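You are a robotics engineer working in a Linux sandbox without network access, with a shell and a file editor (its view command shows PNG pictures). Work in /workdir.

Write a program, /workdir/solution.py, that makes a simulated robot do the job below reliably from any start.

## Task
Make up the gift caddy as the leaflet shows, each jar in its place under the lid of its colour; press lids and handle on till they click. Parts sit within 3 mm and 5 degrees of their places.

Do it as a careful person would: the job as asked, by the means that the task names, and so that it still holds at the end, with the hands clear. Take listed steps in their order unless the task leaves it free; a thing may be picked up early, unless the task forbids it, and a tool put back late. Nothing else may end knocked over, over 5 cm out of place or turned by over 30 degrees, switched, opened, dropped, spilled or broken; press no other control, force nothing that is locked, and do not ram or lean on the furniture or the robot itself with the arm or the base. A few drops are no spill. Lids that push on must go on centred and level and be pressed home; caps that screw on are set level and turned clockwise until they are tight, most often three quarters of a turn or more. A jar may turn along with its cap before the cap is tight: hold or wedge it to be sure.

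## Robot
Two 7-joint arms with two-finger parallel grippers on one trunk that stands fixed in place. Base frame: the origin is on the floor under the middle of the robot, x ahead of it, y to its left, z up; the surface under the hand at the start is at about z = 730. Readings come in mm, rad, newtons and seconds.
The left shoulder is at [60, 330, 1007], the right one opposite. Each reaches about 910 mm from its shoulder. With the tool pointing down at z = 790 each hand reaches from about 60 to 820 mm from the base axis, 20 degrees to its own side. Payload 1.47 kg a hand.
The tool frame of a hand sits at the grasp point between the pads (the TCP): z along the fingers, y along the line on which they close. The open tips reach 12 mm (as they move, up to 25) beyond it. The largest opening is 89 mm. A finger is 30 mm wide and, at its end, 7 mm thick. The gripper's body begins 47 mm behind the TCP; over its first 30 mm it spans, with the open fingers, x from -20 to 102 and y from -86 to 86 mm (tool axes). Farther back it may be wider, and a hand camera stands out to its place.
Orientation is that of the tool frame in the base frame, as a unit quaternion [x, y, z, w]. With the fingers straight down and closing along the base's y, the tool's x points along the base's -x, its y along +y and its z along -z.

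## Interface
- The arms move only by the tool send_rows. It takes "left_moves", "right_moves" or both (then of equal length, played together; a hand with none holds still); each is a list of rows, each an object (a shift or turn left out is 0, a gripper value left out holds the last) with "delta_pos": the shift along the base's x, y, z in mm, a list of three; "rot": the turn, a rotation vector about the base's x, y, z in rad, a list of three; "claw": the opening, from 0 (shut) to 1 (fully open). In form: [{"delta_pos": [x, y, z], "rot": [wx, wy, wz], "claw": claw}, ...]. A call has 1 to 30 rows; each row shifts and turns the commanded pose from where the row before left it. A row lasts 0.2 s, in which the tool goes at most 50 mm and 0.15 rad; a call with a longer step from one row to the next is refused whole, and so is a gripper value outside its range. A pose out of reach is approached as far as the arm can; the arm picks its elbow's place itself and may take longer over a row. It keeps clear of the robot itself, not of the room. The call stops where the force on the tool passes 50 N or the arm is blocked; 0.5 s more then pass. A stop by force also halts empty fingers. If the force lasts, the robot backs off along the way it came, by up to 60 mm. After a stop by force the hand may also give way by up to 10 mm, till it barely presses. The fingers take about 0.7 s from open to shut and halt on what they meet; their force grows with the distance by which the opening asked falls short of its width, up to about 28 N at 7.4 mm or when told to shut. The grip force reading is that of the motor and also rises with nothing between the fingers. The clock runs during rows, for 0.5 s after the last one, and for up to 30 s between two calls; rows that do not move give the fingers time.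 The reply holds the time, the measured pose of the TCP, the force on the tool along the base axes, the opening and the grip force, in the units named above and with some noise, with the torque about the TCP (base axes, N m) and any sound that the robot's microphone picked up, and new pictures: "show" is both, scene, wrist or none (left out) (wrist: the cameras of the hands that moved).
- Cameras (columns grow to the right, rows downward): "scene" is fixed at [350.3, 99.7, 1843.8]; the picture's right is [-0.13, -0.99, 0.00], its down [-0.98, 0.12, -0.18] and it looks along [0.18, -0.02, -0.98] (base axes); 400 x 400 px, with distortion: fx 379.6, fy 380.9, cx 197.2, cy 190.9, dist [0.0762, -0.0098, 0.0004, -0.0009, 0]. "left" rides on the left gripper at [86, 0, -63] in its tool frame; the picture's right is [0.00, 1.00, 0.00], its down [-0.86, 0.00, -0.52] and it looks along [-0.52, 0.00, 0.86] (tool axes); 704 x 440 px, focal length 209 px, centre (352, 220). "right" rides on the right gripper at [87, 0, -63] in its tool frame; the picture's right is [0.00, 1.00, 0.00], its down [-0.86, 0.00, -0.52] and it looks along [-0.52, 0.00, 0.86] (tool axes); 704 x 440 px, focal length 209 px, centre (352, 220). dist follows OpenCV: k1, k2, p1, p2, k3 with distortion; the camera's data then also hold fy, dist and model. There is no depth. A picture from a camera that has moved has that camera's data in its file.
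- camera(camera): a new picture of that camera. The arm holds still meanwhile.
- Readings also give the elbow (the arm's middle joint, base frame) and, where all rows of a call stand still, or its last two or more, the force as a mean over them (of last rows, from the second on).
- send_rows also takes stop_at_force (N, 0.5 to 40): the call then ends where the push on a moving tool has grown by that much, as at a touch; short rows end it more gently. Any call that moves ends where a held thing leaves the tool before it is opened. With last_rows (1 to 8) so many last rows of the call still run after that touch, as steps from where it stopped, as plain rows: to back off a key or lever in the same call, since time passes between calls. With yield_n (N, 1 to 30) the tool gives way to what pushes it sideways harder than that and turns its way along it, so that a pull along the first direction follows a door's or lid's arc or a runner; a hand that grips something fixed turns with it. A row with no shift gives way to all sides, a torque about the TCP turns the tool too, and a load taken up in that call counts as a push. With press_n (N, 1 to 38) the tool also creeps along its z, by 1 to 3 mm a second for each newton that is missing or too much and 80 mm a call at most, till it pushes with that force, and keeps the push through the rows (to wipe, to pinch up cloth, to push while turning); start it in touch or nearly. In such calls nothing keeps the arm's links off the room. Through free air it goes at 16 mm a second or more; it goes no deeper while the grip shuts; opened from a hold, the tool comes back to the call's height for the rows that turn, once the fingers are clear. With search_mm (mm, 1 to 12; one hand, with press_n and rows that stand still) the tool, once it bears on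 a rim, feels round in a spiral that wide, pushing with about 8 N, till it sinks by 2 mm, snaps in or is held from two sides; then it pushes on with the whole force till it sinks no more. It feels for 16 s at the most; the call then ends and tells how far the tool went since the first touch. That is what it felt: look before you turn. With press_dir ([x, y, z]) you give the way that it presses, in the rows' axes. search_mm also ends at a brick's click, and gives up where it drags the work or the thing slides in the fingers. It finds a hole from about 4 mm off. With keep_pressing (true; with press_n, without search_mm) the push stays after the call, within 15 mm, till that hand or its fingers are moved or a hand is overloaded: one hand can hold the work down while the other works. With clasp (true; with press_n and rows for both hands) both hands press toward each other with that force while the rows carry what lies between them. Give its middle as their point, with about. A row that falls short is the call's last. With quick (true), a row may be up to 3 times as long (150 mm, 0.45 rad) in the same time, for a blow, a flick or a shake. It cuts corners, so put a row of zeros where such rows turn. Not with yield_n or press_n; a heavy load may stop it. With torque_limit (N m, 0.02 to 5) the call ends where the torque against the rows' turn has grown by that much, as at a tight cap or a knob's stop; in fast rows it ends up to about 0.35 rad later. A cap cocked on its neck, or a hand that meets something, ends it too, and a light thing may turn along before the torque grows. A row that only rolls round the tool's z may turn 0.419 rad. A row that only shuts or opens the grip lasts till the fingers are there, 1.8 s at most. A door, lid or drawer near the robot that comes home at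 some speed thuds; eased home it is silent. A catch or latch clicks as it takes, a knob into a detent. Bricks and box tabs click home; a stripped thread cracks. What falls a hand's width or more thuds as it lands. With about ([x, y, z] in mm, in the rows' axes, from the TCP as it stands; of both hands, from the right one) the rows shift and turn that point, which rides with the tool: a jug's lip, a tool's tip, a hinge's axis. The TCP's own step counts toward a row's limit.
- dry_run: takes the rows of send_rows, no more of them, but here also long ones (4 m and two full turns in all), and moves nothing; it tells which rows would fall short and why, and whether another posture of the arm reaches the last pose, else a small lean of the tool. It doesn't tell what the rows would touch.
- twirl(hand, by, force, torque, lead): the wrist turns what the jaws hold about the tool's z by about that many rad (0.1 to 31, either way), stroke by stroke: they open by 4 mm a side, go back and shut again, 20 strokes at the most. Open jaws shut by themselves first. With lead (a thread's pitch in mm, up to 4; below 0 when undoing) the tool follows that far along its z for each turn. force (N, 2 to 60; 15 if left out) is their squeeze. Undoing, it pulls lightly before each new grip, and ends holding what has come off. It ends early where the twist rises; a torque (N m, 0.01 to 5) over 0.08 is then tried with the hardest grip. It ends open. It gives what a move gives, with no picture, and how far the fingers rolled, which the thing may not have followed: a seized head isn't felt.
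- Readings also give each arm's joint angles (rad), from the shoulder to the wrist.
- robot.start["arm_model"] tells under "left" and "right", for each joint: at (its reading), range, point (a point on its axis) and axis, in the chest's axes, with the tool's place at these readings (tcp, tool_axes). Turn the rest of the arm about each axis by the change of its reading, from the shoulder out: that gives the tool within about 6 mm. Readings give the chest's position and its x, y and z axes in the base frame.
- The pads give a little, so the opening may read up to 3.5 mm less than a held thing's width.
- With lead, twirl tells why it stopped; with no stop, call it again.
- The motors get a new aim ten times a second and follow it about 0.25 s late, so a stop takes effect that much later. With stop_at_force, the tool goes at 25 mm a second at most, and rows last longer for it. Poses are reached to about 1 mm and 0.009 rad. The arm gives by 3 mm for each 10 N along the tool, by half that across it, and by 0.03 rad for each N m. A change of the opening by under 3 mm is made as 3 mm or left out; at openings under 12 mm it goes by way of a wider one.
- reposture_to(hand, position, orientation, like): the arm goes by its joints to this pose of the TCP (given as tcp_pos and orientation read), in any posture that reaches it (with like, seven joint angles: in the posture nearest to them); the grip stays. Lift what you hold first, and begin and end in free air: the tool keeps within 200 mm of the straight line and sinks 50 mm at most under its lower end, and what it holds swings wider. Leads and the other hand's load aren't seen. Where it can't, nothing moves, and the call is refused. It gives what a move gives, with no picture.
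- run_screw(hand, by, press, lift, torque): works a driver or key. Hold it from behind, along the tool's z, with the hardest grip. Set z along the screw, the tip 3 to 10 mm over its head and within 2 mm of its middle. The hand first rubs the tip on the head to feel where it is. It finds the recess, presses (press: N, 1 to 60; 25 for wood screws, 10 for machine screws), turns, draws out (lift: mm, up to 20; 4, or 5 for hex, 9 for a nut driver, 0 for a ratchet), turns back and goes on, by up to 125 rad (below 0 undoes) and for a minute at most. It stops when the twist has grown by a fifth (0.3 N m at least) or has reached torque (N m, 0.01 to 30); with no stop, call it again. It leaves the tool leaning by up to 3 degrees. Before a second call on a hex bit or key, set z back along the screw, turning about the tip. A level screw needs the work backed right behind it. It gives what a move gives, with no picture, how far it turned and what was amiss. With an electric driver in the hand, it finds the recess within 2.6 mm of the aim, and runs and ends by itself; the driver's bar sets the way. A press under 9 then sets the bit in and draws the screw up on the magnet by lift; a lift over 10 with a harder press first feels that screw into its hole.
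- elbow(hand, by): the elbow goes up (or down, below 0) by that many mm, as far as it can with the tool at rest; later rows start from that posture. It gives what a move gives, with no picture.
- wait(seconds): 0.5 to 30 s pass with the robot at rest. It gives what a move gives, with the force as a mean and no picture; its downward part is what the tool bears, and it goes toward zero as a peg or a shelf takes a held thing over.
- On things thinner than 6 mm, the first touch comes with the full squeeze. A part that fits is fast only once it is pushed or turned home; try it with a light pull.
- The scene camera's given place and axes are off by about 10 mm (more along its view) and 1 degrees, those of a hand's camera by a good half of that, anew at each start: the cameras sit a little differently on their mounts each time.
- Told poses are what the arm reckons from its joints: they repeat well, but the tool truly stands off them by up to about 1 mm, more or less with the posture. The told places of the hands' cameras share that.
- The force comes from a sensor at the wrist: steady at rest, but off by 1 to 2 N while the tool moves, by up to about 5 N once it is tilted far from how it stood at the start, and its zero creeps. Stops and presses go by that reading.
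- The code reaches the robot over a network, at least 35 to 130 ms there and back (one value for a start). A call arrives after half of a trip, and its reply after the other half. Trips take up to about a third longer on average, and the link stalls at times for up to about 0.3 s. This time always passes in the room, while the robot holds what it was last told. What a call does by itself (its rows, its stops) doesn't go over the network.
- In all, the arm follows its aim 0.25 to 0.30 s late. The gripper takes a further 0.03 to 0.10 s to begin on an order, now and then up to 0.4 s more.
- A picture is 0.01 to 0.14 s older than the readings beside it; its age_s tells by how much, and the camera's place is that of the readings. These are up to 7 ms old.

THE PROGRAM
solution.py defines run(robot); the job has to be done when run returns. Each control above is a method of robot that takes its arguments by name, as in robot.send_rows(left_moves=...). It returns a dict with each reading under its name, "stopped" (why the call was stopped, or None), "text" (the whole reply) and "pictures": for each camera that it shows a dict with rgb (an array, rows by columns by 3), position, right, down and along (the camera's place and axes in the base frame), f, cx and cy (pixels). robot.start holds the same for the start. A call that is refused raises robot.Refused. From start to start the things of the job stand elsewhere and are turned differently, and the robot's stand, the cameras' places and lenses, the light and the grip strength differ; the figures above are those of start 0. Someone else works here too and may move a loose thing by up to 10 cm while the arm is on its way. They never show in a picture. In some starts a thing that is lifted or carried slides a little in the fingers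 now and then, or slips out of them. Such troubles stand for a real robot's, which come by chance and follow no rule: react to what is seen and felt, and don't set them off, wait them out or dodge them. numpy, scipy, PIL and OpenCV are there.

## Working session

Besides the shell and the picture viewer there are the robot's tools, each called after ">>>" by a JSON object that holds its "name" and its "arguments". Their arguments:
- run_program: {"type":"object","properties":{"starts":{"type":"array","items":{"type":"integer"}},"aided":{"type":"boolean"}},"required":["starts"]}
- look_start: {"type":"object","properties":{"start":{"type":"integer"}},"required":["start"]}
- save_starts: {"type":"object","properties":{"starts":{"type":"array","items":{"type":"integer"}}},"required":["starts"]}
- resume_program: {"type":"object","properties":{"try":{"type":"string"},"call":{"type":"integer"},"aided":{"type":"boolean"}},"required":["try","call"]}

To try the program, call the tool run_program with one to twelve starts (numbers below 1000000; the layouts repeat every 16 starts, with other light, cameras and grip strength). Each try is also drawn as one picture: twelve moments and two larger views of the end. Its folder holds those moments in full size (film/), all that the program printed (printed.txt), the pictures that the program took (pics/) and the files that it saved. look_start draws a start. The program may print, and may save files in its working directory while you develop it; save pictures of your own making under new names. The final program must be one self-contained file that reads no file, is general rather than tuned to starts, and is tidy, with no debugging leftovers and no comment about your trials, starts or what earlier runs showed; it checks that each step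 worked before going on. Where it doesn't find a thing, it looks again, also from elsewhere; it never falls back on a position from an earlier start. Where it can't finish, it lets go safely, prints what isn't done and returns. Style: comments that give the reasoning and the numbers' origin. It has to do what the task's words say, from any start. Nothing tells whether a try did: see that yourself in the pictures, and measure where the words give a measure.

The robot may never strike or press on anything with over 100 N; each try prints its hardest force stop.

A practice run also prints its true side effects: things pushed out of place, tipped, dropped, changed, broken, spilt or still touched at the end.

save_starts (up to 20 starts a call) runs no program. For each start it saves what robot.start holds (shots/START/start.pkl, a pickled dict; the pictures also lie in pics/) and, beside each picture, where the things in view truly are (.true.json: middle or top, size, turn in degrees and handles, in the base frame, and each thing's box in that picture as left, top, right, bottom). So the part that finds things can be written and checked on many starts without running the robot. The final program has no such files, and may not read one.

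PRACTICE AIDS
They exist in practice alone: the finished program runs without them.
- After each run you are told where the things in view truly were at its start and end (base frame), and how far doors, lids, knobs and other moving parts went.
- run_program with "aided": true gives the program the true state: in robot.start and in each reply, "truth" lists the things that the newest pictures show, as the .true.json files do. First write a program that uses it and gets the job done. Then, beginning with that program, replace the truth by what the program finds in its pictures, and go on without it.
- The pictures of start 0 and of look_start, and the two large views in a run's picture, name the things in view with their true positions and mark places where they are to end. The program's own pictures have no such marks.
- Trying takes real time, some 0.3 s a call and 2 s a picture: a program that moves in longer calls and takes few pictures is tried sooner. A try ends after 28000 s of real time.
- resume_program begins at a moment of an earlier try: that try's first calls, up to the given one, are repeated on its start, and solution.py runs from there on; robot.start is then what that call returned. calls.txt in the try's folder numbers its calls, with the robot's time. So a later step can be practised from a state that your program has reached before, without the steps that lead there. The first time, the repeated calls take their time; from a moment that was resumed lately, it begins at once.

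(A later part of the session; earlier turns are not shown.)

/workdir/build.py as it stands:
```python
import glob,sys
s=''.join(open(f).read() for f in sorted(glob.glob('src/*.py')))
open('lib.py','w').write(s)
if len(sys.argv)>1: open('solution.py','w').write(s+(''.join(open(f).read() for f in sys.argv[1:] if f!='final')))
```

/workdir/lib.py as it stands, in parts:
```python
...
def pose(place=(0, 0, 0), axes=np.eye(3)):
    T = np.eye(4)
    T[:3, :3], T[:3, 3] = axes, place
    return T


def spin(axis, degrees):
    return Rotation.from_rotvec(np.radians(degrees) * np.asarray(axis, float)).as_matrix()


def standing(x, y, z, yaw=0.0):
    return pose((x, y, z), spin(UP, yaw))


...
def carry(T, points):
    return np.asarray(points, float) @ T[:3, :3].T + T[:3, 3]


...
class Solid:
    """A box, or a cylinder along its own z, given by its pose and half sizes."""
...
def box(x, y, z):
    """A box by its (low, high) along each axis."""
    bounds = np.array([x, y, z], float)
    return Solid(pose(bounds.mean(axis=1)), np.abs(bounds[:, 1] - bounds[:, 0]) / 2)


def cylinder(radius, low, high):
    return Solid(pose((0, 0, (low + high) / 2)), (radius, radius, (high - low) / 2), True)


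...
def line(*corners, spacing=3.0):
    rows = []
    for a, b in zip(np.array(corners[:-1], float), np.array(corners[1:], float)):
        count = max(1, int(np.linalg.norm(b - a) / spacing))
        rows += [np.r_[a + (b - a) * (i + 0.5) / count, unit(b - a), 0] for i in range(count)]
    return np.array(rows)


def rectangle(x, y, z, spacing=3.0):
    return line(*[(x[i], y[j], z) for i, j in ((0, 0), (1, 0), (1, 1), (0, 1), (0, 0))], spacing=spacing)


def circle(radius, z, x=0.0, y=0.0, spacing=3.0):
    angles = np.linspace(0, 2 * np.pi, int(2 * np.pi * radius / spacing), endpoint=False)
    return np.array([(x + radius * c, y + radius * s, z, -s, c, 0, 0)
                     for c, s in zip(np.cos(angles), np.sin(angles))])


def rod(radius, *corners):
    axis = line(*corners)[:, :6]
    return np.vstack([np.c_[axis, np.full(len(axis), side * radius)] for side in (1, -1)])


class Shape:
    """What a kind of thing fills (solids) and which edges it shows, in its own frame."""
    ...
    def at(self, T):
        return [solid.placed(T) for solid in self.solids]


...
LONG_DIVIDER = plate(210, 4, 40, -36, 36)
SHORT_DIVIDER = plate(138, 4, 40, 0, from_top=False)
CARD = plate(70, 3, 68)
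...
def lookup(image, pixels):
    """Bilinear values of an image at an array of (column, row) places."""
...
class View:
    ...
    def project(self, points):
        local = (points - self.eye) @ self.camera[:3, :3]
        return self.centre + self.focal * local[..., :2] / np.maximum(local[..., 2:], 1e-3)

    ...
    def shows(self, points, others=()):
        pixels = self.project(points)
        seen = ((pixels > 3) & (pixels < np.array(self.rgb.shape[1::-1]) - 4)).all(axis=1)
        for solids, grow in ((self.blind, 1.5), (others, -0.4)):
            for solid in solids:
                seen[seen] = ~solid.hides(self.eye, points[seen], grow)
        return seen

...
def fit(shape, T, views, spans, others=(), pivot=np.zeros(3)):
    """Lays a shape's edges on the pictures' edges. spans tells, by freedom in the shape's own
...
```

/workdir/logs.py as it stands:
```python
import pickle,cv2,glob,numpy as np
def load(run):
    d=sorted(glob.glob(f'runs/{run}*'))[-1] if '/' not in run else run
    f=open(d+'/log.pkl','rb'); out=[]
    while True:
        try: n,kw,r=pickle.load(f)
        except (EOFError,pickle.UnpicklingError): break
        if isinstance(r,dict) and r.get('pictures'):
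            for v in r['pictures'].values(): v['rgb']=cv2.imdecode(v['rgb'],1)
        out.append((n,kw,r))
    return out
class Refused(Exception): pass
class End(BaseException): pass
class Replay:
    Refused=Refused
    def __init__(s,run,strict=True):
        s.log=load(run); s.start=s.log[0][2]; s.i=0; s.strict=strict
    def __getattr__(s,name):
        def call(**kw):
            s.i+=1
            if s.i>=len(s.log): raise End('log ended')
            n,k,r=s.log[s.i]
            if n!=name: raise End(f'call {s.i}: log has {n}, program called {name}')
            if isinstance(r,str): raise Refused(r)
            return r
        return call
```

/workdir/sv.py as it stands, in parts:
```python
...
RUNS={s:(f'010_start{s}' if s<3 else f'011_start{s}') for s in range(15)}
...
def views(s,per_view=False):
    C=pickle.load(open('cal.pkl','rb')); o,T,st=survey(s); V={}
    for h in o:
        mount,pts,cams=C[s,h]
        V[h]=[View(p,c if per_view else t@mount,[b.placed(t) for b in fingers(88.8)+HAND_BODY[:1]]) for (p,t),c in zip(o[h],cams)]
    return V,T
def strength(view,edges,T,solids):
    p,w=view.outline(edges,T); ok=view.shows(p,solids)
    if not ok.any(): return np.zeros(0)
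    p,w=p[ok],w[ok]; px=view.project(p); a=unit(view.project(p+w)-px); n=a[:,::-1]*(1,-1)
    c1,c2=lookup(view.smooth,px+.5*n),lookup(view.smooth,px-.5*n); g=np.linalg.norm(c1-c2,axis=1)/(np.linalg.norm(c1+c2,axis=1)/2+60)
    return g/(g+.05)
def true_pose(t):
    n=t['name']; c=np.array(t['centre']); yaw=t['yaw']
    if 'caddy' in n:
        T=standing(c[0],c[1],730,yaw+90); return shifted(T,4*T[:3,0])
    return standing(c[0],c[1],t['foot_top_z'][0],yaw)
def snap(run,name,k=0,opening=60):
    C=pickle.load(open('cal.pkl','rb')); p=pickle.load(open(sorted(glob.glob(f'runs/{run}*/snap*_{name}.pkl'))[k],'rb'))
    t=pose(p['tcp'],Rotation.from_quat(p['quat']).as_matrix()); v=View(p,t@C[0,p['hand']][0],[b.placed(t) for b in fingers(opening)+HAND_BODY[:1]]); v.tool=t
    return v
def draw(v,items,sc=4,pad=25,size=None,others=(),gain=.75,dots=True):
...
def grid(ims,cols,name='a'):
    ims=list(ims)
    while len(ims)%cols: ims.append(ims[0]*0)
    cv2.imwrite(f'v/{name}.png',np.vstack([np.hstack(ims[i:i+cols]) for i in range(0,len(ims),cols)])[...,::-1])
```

View /workdir/v/a.png

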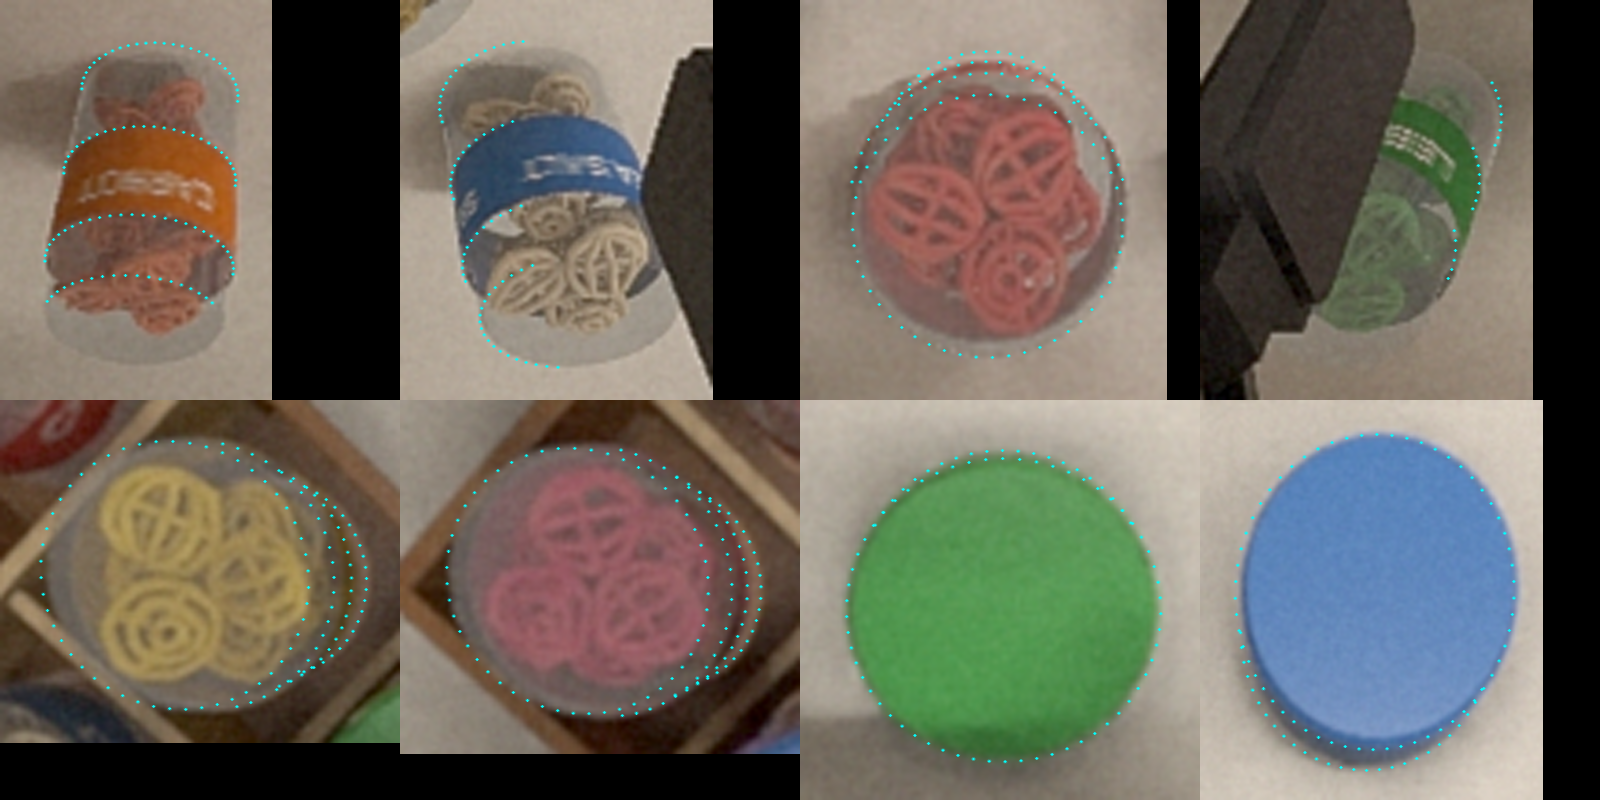

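```bash
cd /workdir && cat >> src/35_kit.py <<'E'

JAR_RADIUS, JAR_HEIGHT, NECK_RADIUS = 27.0, 70.0, 24.5
BAND = (30.0, 56.0)             # the coloured label round the clear jar
JAR = Shape([cylinder(JAR_RADIUS, 0, 58), cylinder(NECK_RADIUS, 58, JAR_HEIGHT)],
            [circle(JAR_RADIUS, BAND[0]), circle(JAR_RADIUS, BAND[1]), circle(NECK_RADIUS, JAR_HEIGHT, spacing=2),
             rod(JAR_RADIUS, (0, 0, BAND[0]), (0, 0, BAND[1]))])

LID_RADIUS, LID_HEIGHT = 29.0, 14.0
# The lid's upper edge is rounded, so its outline lies a little inside.
LID = Shape([cylinder(LID_RADIUS, 0, 12), cylinder(28, 12, 13.5)],
            [circle(28.3, 13.5, spacing=2), circle(LID_RADIUS, 0.3)])
E
python build.py; cat > t_col.py <<'E'
from sv import *
import collections
import colorsys
S=collections.defaultdict(list)
def hc(c):
    a=c[0]-(c[1]+c[2])/2; b=(c[1]-c[2])*.866
    return np.degrees(np.arctan2(b,a)),np.hypot(a,b)/max(c),max(c)
for s in RUNS:
    V,T=views(s)
    for h in V:
        g=np.array([(x,y,730.) for x in range(330,850,15) for y in range(-250,400,15)])
        white=np.median(np.vstack([lookup(v.smooth,v.project(g[v.shows(g)])) for v in V[h]]),0); S['white'].append(hc(white))
        for v in V[h]:
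            for n,t in T.items():
                G=true_pose(t)
                if np.linalg.norm(v.eye-G[:3,3])>520: continue
                for tag,P,sol in {'lid':[('lid',circle(15,14),[])],'jar':[('band',circle(27,35),JAR.at(G)),('crack',circle(10,62),[])],'caddy':[('rim',rectangle((-73,73),(-109,109),46),[]),('floor',circle(20,6),[])],'divider':[('div',line((-60,0,40),(60,0,40)),[])],'card':[('card',line((-30,0,68),(30,0,68)),[])],'handle':[('grip',line((-35,0,144),(35,0,144)),[])]}[n.rstrip('0123456789').split()[-1]]:
                    P=carry(G,P[:,:3]); ok=v.shows(P,sol)
                    if ok.sum()>=10: S[tag+(' '+n.split()[0] if 'jar' in n else '')].append(hc(np.median(lookup(v.smooth,v.project(P[ok])),0)/white))
for k in sorted(S):
    a=np.array(S[k]); print(f'{k:14s}',len(a),'hue',np.percentile(a[:,0],[3,20,50,80,97]).round(),'sat',np.percentile(a[:,1],[3,20,50,97]).round(2),'val',np.percentile(a[:,2],[3,50,97]).round(2))
E
python t_col.py
```

```text
band blue      99 hue [-153. -143. -140. -136. -131.] sat [0.05 0.28 0.46 0.6 ] val [0.56 0.73 0.91]
band green     62 hue [111. 117. 122. 124. 126.] sat [0.16 0.28 0.42 0.55] val [0.45 0.59 0.68]
band orange    92 hue [11. 17. 21. 24. 26.] sat [0.2  0.42 0.59 0.72] val [0.66 0.86 0.98]
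band pink      106 hue [-32. -28. -24. -19. -12.] sat [0.11 0.26 0.36 0.43] val [0.72 0.88 1.06]
band red       78 hue [-5.  1.  2.  3.  4.] sat [0.06 0.46 0.62 0.74] val [0.59 0.72 0.91]
band yellow    83 hue [41. 45. 48. 49. 52.] sat [0.12 0.43 0.58 0.77] val [0.68 0.86 1.03]
card           82 hue [-174.   35.   74.  133.  171.] sat [0.01 0.02 0.02 0.12] val [0.81 1.08 1.25]
crack blue     83 hue [38. 41. 43. 45. 50.] sat [0.08 0.11 0.12 0.14] val [0.64 0.8  0.9 ]
crack green    48 hue [122. 124. 125. 127. 129.] sat [0.25 0.32 0.33 0.36] val [0.52 0.67 0.75]
crack orange   82 hue [ 8. 11. 12. 13. 14.] sat [0.3  0.4  0.42 0.46] val [0.56 0.78 0.88]
crack pink     86 hue [-21. -19. -17. -16. -15.] sat [0.31 0.36 0.38 0.4 ] val [0.65 0.8  0.95]
crack red      60 hue [-4. -3. -2. -1.  0.] sat [0.33 0.39 0.41 0.44] val [0.57 0.74 0.88]
crack yellow   74 hue [44. 46. 47. 48. 50.] sat [0.33 0.4  0.43 0.47] val [0.6  0.79 0.91]
div            477 hue [36. 38. 40. 41. 44.] sat [0.13 0.17 0.21 0.31] val [0.89 1.12 1.32]
floor          141 hue [22. 26. 27. 28. 29.] sat [0.29 0.37 0.43 0.53] val [0.81 0.93 1.06]
grip           5 hue [-1. -0.  0.  1.  2.] sat [0.48 0.49 0.57 0.64] val [0.58 0.85 0.91]
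lid blue       123 hue [-142. -142. -141. -140. -137.] sat [0.37 0.51 0.61 0.66] val [1.17 1.3  1.61]
lid green      140 hue [124. 125. 126. 128. 134.] sat [0.3  0.48 0.57 0.61] val [0.64 0.91 1.15]
lid orange     26 hue [18. 23. 25. 27. 28.] sat [0.39 0.61 0.72 0.8 ] val [1.07 1.35 1.58]
lid pink       128 hue [-40. -34. -32. -29. -27.] sat [0.25 0.39 0.41 0.44] val [0.97 1.33 1.54]
lid red        129 hue [-2. -0.  1.  1.  1.] sat [0.55 0.68 0.76 0.81] val [0.86 1.17 1.38]
lid yellow     117 hue [49. 51. 52. 52. 53.] sat [0.41 0.69 0.82 0.93] val [1.03 1.36 1.54]
rim            173 hue [23. 25. 26. 27. 28.] sat [0.31 0.34 0.4  0.47] val [0.73 0.86 0.98]
white          30 hue [24. 29. 33. 34. 38.] sat [0.12 0.16 0.2  0.26] val [143.76 160.42 180.02]
```

```bash
cd /workdir && cat > t_shape.py <<'E'
from sv import *
def bend(r,h,a):
    return [(s*(a-r+r*np.cos(t)),0,h-r+r*np.sin(t)) for s,ts in((-1,np.linspace(0,np.pi/2,5)),(1,np.linspace(np.pi/2,0,5))) for t in ts]
H=Shape([],[rod(5,(-123,0,5),*bend(30,136,123),(123,0,5))]+[rectangle((-45,45),(-8,8),z) for z in(128,144)])
ST=Shape([],[rectangle((-25,25),(-10,10),17),rectangle((-25,25),(-10,10),0)])
RK=Shape([],[rectangle((-60,57),(-60,60),4),rectangle((-60,57),(-60,60),0)])
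ims=[]
G=standing(660,-290,734)
for run,n,it in (('004','h1',[(H,G)]),('004','h3',[(H,G)]),('003','handle',[(H,G)]),('004','card0',[(CARD,standing(810,325,734,-90)),(ST,standing(810,325,730,-90))]),('003','card',[(CARD,standing(810,325,734,-90)),(ST,standing(810,325,730,-90))]),('003','rack',[(RK,standing(550,80,730)),(LONG_DIVIDER,standing(590,80,734,-90)),(SHORT_DIVIDER,standing(510,80,734,-90))])):
    v=snap(run,n,opening=88); ims.append(draw(v,it,size=530,pad=10))
grid(ims,3)
E
python t_shape.py
```

```text
(no output)
```

View /workdir/v/a.png

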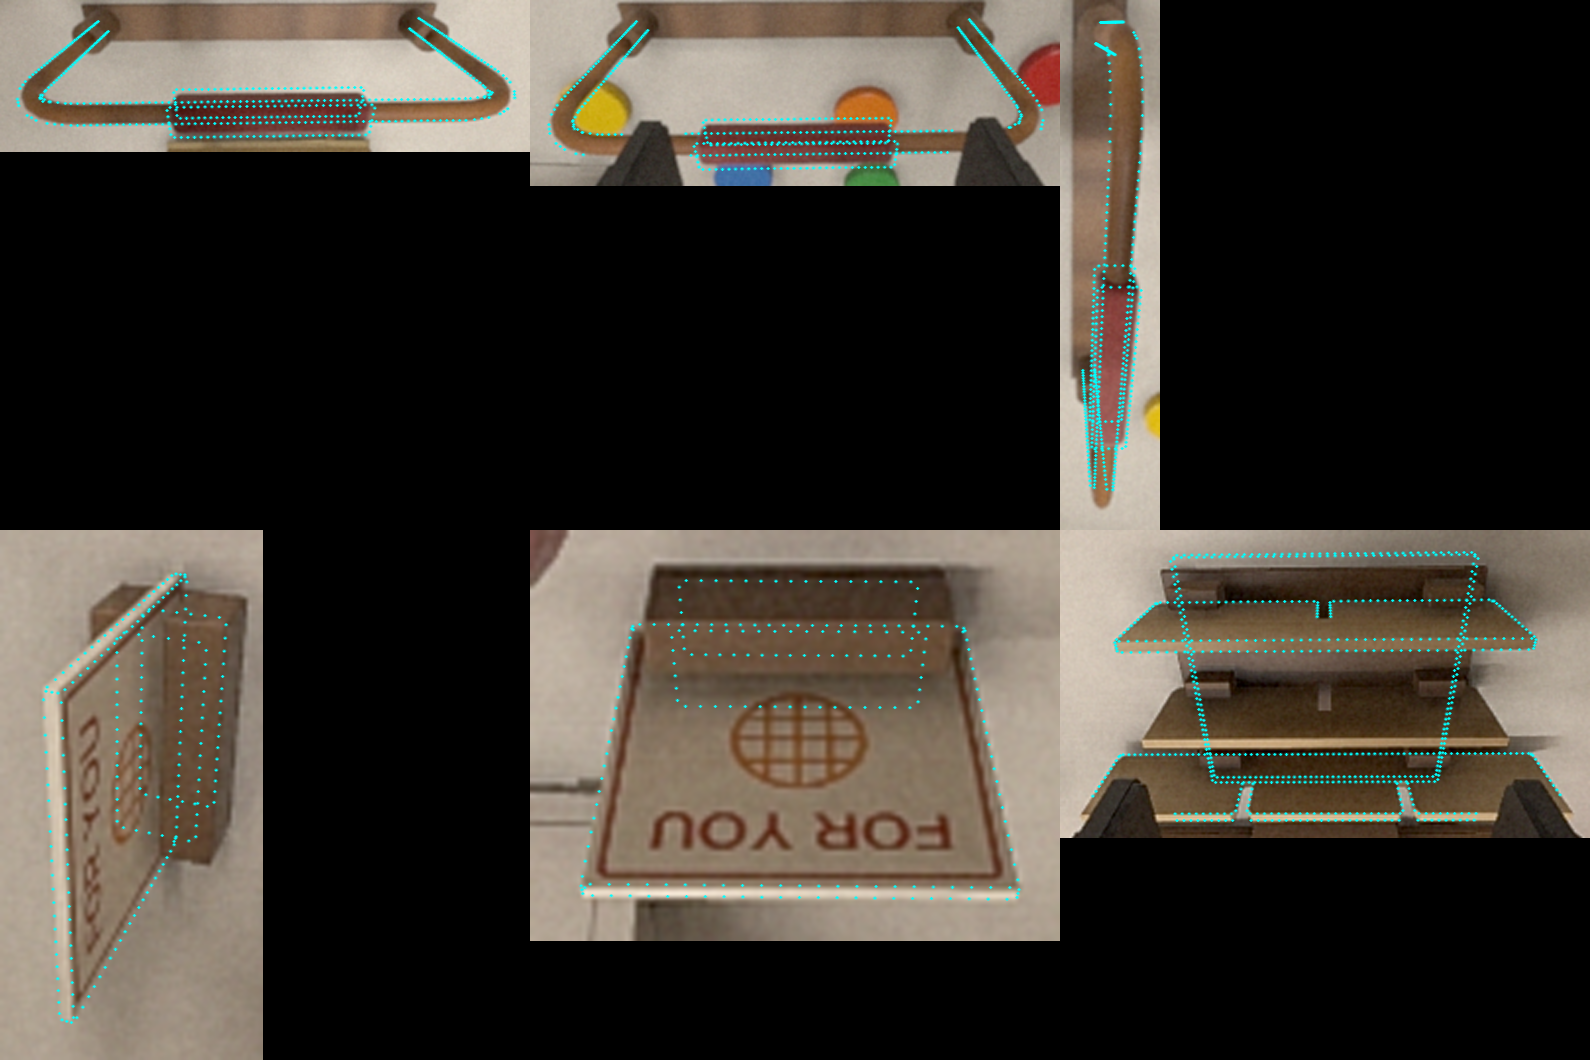

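```bash
cd /workdir && cat > t_shape.py <<'E'
from sv import *
np.set_printoptions(precision=2,suppress=True,linewidth=170)
D=[views(s) for s in (0,1,3,4,5,7,8,9,11,12,13,14)]
def rack_y(T): return T['long divider']['centre'][1]
def opt(make,p,data,free,steps=(1,.5,.25)):
    p=dict(p); poses=[G for G,V in data]
    for st in steps:
        sh=make(**p); poses=[fit(sh,G,V,free)[0] for G,V in data] if free else poses
        def sc(q):
            sh=make(**q); return np.mean(np.concatenate([strength(v,sh.edges,G,sh.at(G)) for G,(_,V) in zip(poses,data) for v in V]))
        best=sc(p)
        for it in range(2):
          for k in p:
            for d in (st,-st):
                while True:
                    q=dict(p,**{k:p[k]+d}); s=sc(q)
                    if s>best: best,p=s,q
                    else: break
    print(p,round(best,3),np.mean([(F-G)[:3,3] for F,(G,_) in zip(poses,data)],0),np.std([(F-G)[:3,3] for F,(G,_) in zip(poses,data)],0)); return p
def bend(r,h,a): return [(s*(a-r+r*np.cos(t)),0,h-r+r*np.sin(t)) for s,ts in((-1,np.linspace(0,np.pi/2,5)),(1,np.linspace(np.pi/2,0,5))) for t in ts]
def H(a,h,r,rr,gl,gr):
    B=bend(r,h,a); ring=lambda x:np.array([(x,gr*np.cos(t),h+gr*np.sin(t),0,-np.sin(t),np.cos(t),0) for t in np.arange(0,6.28,.3)])
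    return Shape([Solid(pose((0,0,h),spin(Y,90)),(gr,gr,gl),True)],[rod(rr,(-a,0,45),*B[:5],(-gl,0,h)),rod(rr,(gl,0,h),*B[5:],(a,0,45)),rod(gr,(-gl,0,h),(gl,0,h)),ring(gl),ring(-gl)])
data=[(standing(660,rack_y(T)-370,734),V['right']) for V,T in D]+[(standing(660,-290,734),[snap('004',n,opening=88) for n in('h0','h1','h2','h3')])]*3
opt(H,dict(a=123,h=136,r=30,rr=5,gl=45,gr=8),data,dict(x=3,y=3))
def ST(a,b,h): return Shape([box((-a,a),(-b,b),(0,h)),box((-35,35),(-1.5,1.5),(0,72))],[rectangle((-a,a),(-b,b),0),rectangle((-a,a),(-b,b),h)]+[line((x,y,0),(x,y,h)) for x in(-a,a) for y in(-b,b)])
data=[(standing(810,rack_y(T)+245,730,-90),V['left']) for V,T in D]+[(standing(810,325,730,-90),[snap('004',n,opening=88) for n in('card0','card1')]+[snap('003','card',opening=88)])]*3
opt(ST,dict(a=30,b=12,h=15),data,dict(x=2,y=2))
def BD(a,t): return Shape([box((-35,35),(-1.5,1.5),(0,68))],[line((-a,-1.5,15),(-a,-1.5,t),(a,-1.5,t),(a,-1.5,15))])
data=[(standing(810,325,734,-90),[snap('004','card0',opening=88),snap('003','card',opening=88)])]
for a,t in((33,66),(31,64)): opt(BD,dict(a=a,t=t),data,None,(.25,))
def LD(r,z,r0,z0): return Shape([cylinder(27.5,0,13)],[circle(r,z)]+[circle(r0,z0)])
data=[(true_pose(t),[v for v in V['right']+V['left'] if np.linalg.norm(v.eye-t['centre'])<400]) for V,T in D[:8] for n,t in T.items() if 'lid' in n]
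opt(LD,dict(r=28.3,z=13.5,r0=29,z0=.3),data,dict(x=3,y=3),(.5,.25))
def JR(r,b0,b1,n,h): return Shape([cylinder(r,0,58),cylinder(n,58,h)],[circle(r,b0),circle(r,b1),circle(n,h),rod(r,(0,0,b0),(0,0,b1))])
data=[(true_pose(t),[v for v in V['left'] if np.linalg.norm(v.eye-t['centre'])<400]) for V,T in D[:8] for n,t in T.items() if 'cracker' in n]
opt(JR,dict(r=27,b0=30,b1=56,n=24.5,h=70),data,dict(x=3,y=3),(.5,.25))
E
python t_shape.py
```

```text
{'a': 123, 'h': 136.5, 'r': 34.5, 'rr': 4.5, 'gl': 43, 'gr': 8.5} 0.735 [-0.11 -0.23  0.  ] [0.3  0.64 0.  ]
{'a': 30.25, 'b': 12, 'h': 18.5} 0.694 [-1.74  0.28  0.  ] [0.63 0.48 0.  ]
{'a': 33, 't': 68.0} 0.79 [0. 0. 0.] [0. 0. 0.]
{'a': 31.75, 't': 65.0} 0.71 [0. 0. 0.] [0. 0. 0.]
{'r': 28.8, 'z': 12.75, 'r0': 28.25, 'z0': -0.2} 0.716 [ 0.19 -0.19  0.  ] [0.46 0.78 0.  ]
{'r': 27.25, 'b0': 31.25, 'b1': 56.5, 'n': 24.25, 'h': 70.0} 0.592 [-0.09 -0.11  0.  ] [0.51 0.52 0.  ]
```

```bash
cd /workdir && ls && wc -l src/*.py && cat src/10_geometry.py src/20_kinematics.py
```

```text
ba.py
build.py
cal.pkl
cal0.pkl
common.py
dev_log.py
exp.py
kin.py
lib.py
logs.py
old
ortho.py
pics
runs
shots
show.py
solution.py
src
start0
survey_tmp.py
sv.py
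t_bias.py
t_cal.py
t_col.py
t_fing.py
t_shape.py
tr.py
v
   63 src/10_geometry.py
   73 src/20_kinematics.py
   90 src/30_solids.py
   50 src/35_kit.py
   35 src/40_hand.py
  135 src/50_vision.py
   73 src/55_calibration.py
  519 total
import itertools

import cv2
import numpy as np
from scipy.optimize import least_squares
from scipy.spatial.transform import Rotation

X, Y, UP = np.eye(3)


# ---------------------------------------------------------------- poses (4 x 4, mm and degrees)

def pose(place=(0, 0, 0), axes=np.eye(3)):
    T = np.eye(4)
    T[:3, :3], T[:3, 3] = axes, place
    return T


def spin(axis, degrees):
    return Rotation.from_rotvec(np.radians(degrees) * np.asarray(axis, float)).as_matrix()


def standing(x, y, z, yaw=0.0):
    return pose((x, y, z), spin(UP, yaw))


def shifted(T, by):
    return pose(T[:3, 3] + by, T[:3, :3])


def inverse(T):
    return pose(-T[:3, 3] @ T[:3, :3], T[:3, :3].T)


def carry(T, points):
    return np.asarray(points, float) @ T[:3, :3].T + T[:3, 3]


def turn_between(A, B):
    """The rotation vector (base axes, rad) that takes A's axes to B's."""
    return Rotation.from_matrix(B[:3, :3] @ A[:3, :3].T).as_rotvec()


def between(A, B, share):
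    turn = Rotation.from_rotvec(share * turn_between(A, B)).as_matrix()
    return pose(A[:3, 3] + share * (B[:3, 3] - A[:3, 3]), turn @ A[:3, :3])


def yaw_of(T):
    return np.degrees(np.arctan2(T[1, 0], T[0, 0]))


def wrapped(degrees):
    return (degrees + 180) % 360 - 180


def unit(v):
    return v / (np.linalg.norm(v, axis=-1, keepdims=True) + 1e-12)


def tool_axes(yaw, tilt, roll=0):
    """Fingers down with the camera toward yaw; tilt leans the tips that way, roll sideways."""
    return spin(UP, yaw) @ spin(Y, -tilt) @ spin(X, 180 + roll)


# ---------------------------------------------------------------- arm kinematics

class Linkage:
    """The joints of one arm, from the model that the robot tells at the start."""

    def __init__(self, start, side):
        model = start["arm_model"][side]
        chest = pose(start["chest position"], np.array(start["chest axes"]).T)
        self.zero, self.limits = np.array(model["at"]), np.array(model["range"])
        self.points = carry(chest, model["point"])
        self.axes = unit(np.array(model["axis"]) @ chest[:3, :3].T)
        self.tool = chest @ pose(model["tcp"], np.array(model["tool_axes"]).T)
        self.shoulder = self.points[0]
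        # The wrist joint sits behind the TCP and to one side of the tool's axis.
        wrist = carry(inverse(self.tool), self.points[5])
        self.wrist_back, self.wrist_aside = -wrist[2], np.hypot(wrist[0], wrist[1])

    def forward(self, q):
        """The tool's pose, and a point and the direction of each joint's axis."""
        turns = Rotation.from_rotvec(self.axes * (q - self.zero)[:, None]).as_matrix()
        R, t = np.eye(3), np.zeros(3)
        points, axes = np.empty((7, 3)), np.empty((7, 3))
        for i, turn in enumerate(turns):
            points[i], axes[i] = R @ self.points[i] + t, R @ self.axes[i]
            R = R @ turn
            t = points[i] - R @ self.points[i]
        return pose(t, R) @ self.tool, points, axes

    def stretch(self, T):
        """The least distance from shoulder to wrist joint with which the tool takes this pose."""
        out = T[:3, 3] - self.wrist_back * T[:3, 2] - self.shoulder
        along = out @ T[:3, 2]
        return np.hypot(along, np.linalg.norm(out - along * T[:3, 2]) - self.wrist_aside)

    def follow(self, q, goal, elbow_normal=None):
        """Joints for goal by least joint motion from q, as the robot follows rows; None if there
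        are none. With elbow_normal the elbow is also brought into the plane across that."""
        for _ in range(40):
            T, points, axes = self.forward(q)
            # Lengths in metres, so that they weigh about as much as the angles.
            J = np.vstack([np.cross(axes, T[:3, 3] - points).T / 1000, axes.T])
            miss = np.r_[(goal[:3, 3] - T[:3, 3]) / 1000, turn_between(T, goal)]
            arrived = np.linalg.norm(miss) < 5e-4
            if elbow_normal is not None:
                swing = np.cross(axes, points[3] - points) @ elbow_normal * (np.arange(7) < 3)
                J = np.vstack([J, swing / 1000])
                miss = np.r_[miss, (self.shoulder - points[3]) @ elbow_normal / 1000]
            if arrived and np.linalg.norm(miss) < 2e-3:
                inside = (q > self.limits[:, 0] + 0.05) & (q < self.limits[:, 1] - 0.05)
                return q if inside.all() else None
            step = J.T @ np.linalg.solve(J @ J.T + 1e-5 * np.eye(len(J)), miss)
            q = q + step * min(1, 0.4 / np.abs(step).max())
        return None

    def posture(self, goal):
        """Joints for goal with the elbow up, or None."""
        out = goal[:3, 3] - self.wrist_back * goal[:3, 2] - self.shoulder
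        bearing = np.degrees(np.arctan2(out[1], out[0]))
        roll = wrapped(np.degrees(np.arctan2(goal[0, 1], -goal[1, 1])) - bearing)
        sense = np.sign(self.axes[0, 2])
        guess = np.array([sense * np.radians(bearing), 0.4, 0, 1.8, 0, 1.0, -sense * np.radians(roll)])
        # A wall runs along the table's left side: the elbow leans over to the right as far as it
        # takes to stay within the width of the shoulders.
        for lean in (0, 8, 16, 26, 38):
            q = self.follow(guess, goal, spin(unit(out), lean) @ unit(np.cross(UP, out)))
            if q is None or self.forward(q)[1][3, 1] < abs(self.shoulder[1]) - 5:
                break
        if q is not None and abs(q[2]) > np.pi / 2:
            # Half a turn of joints 1 and 3 with joint 2 mirrored is the same posture, off the limits.
            q[:3] = q[0] - np.pi * np.sign(q[0]), -q[1], q[2] - np.pi * np.sign(q[2])
        return q
```

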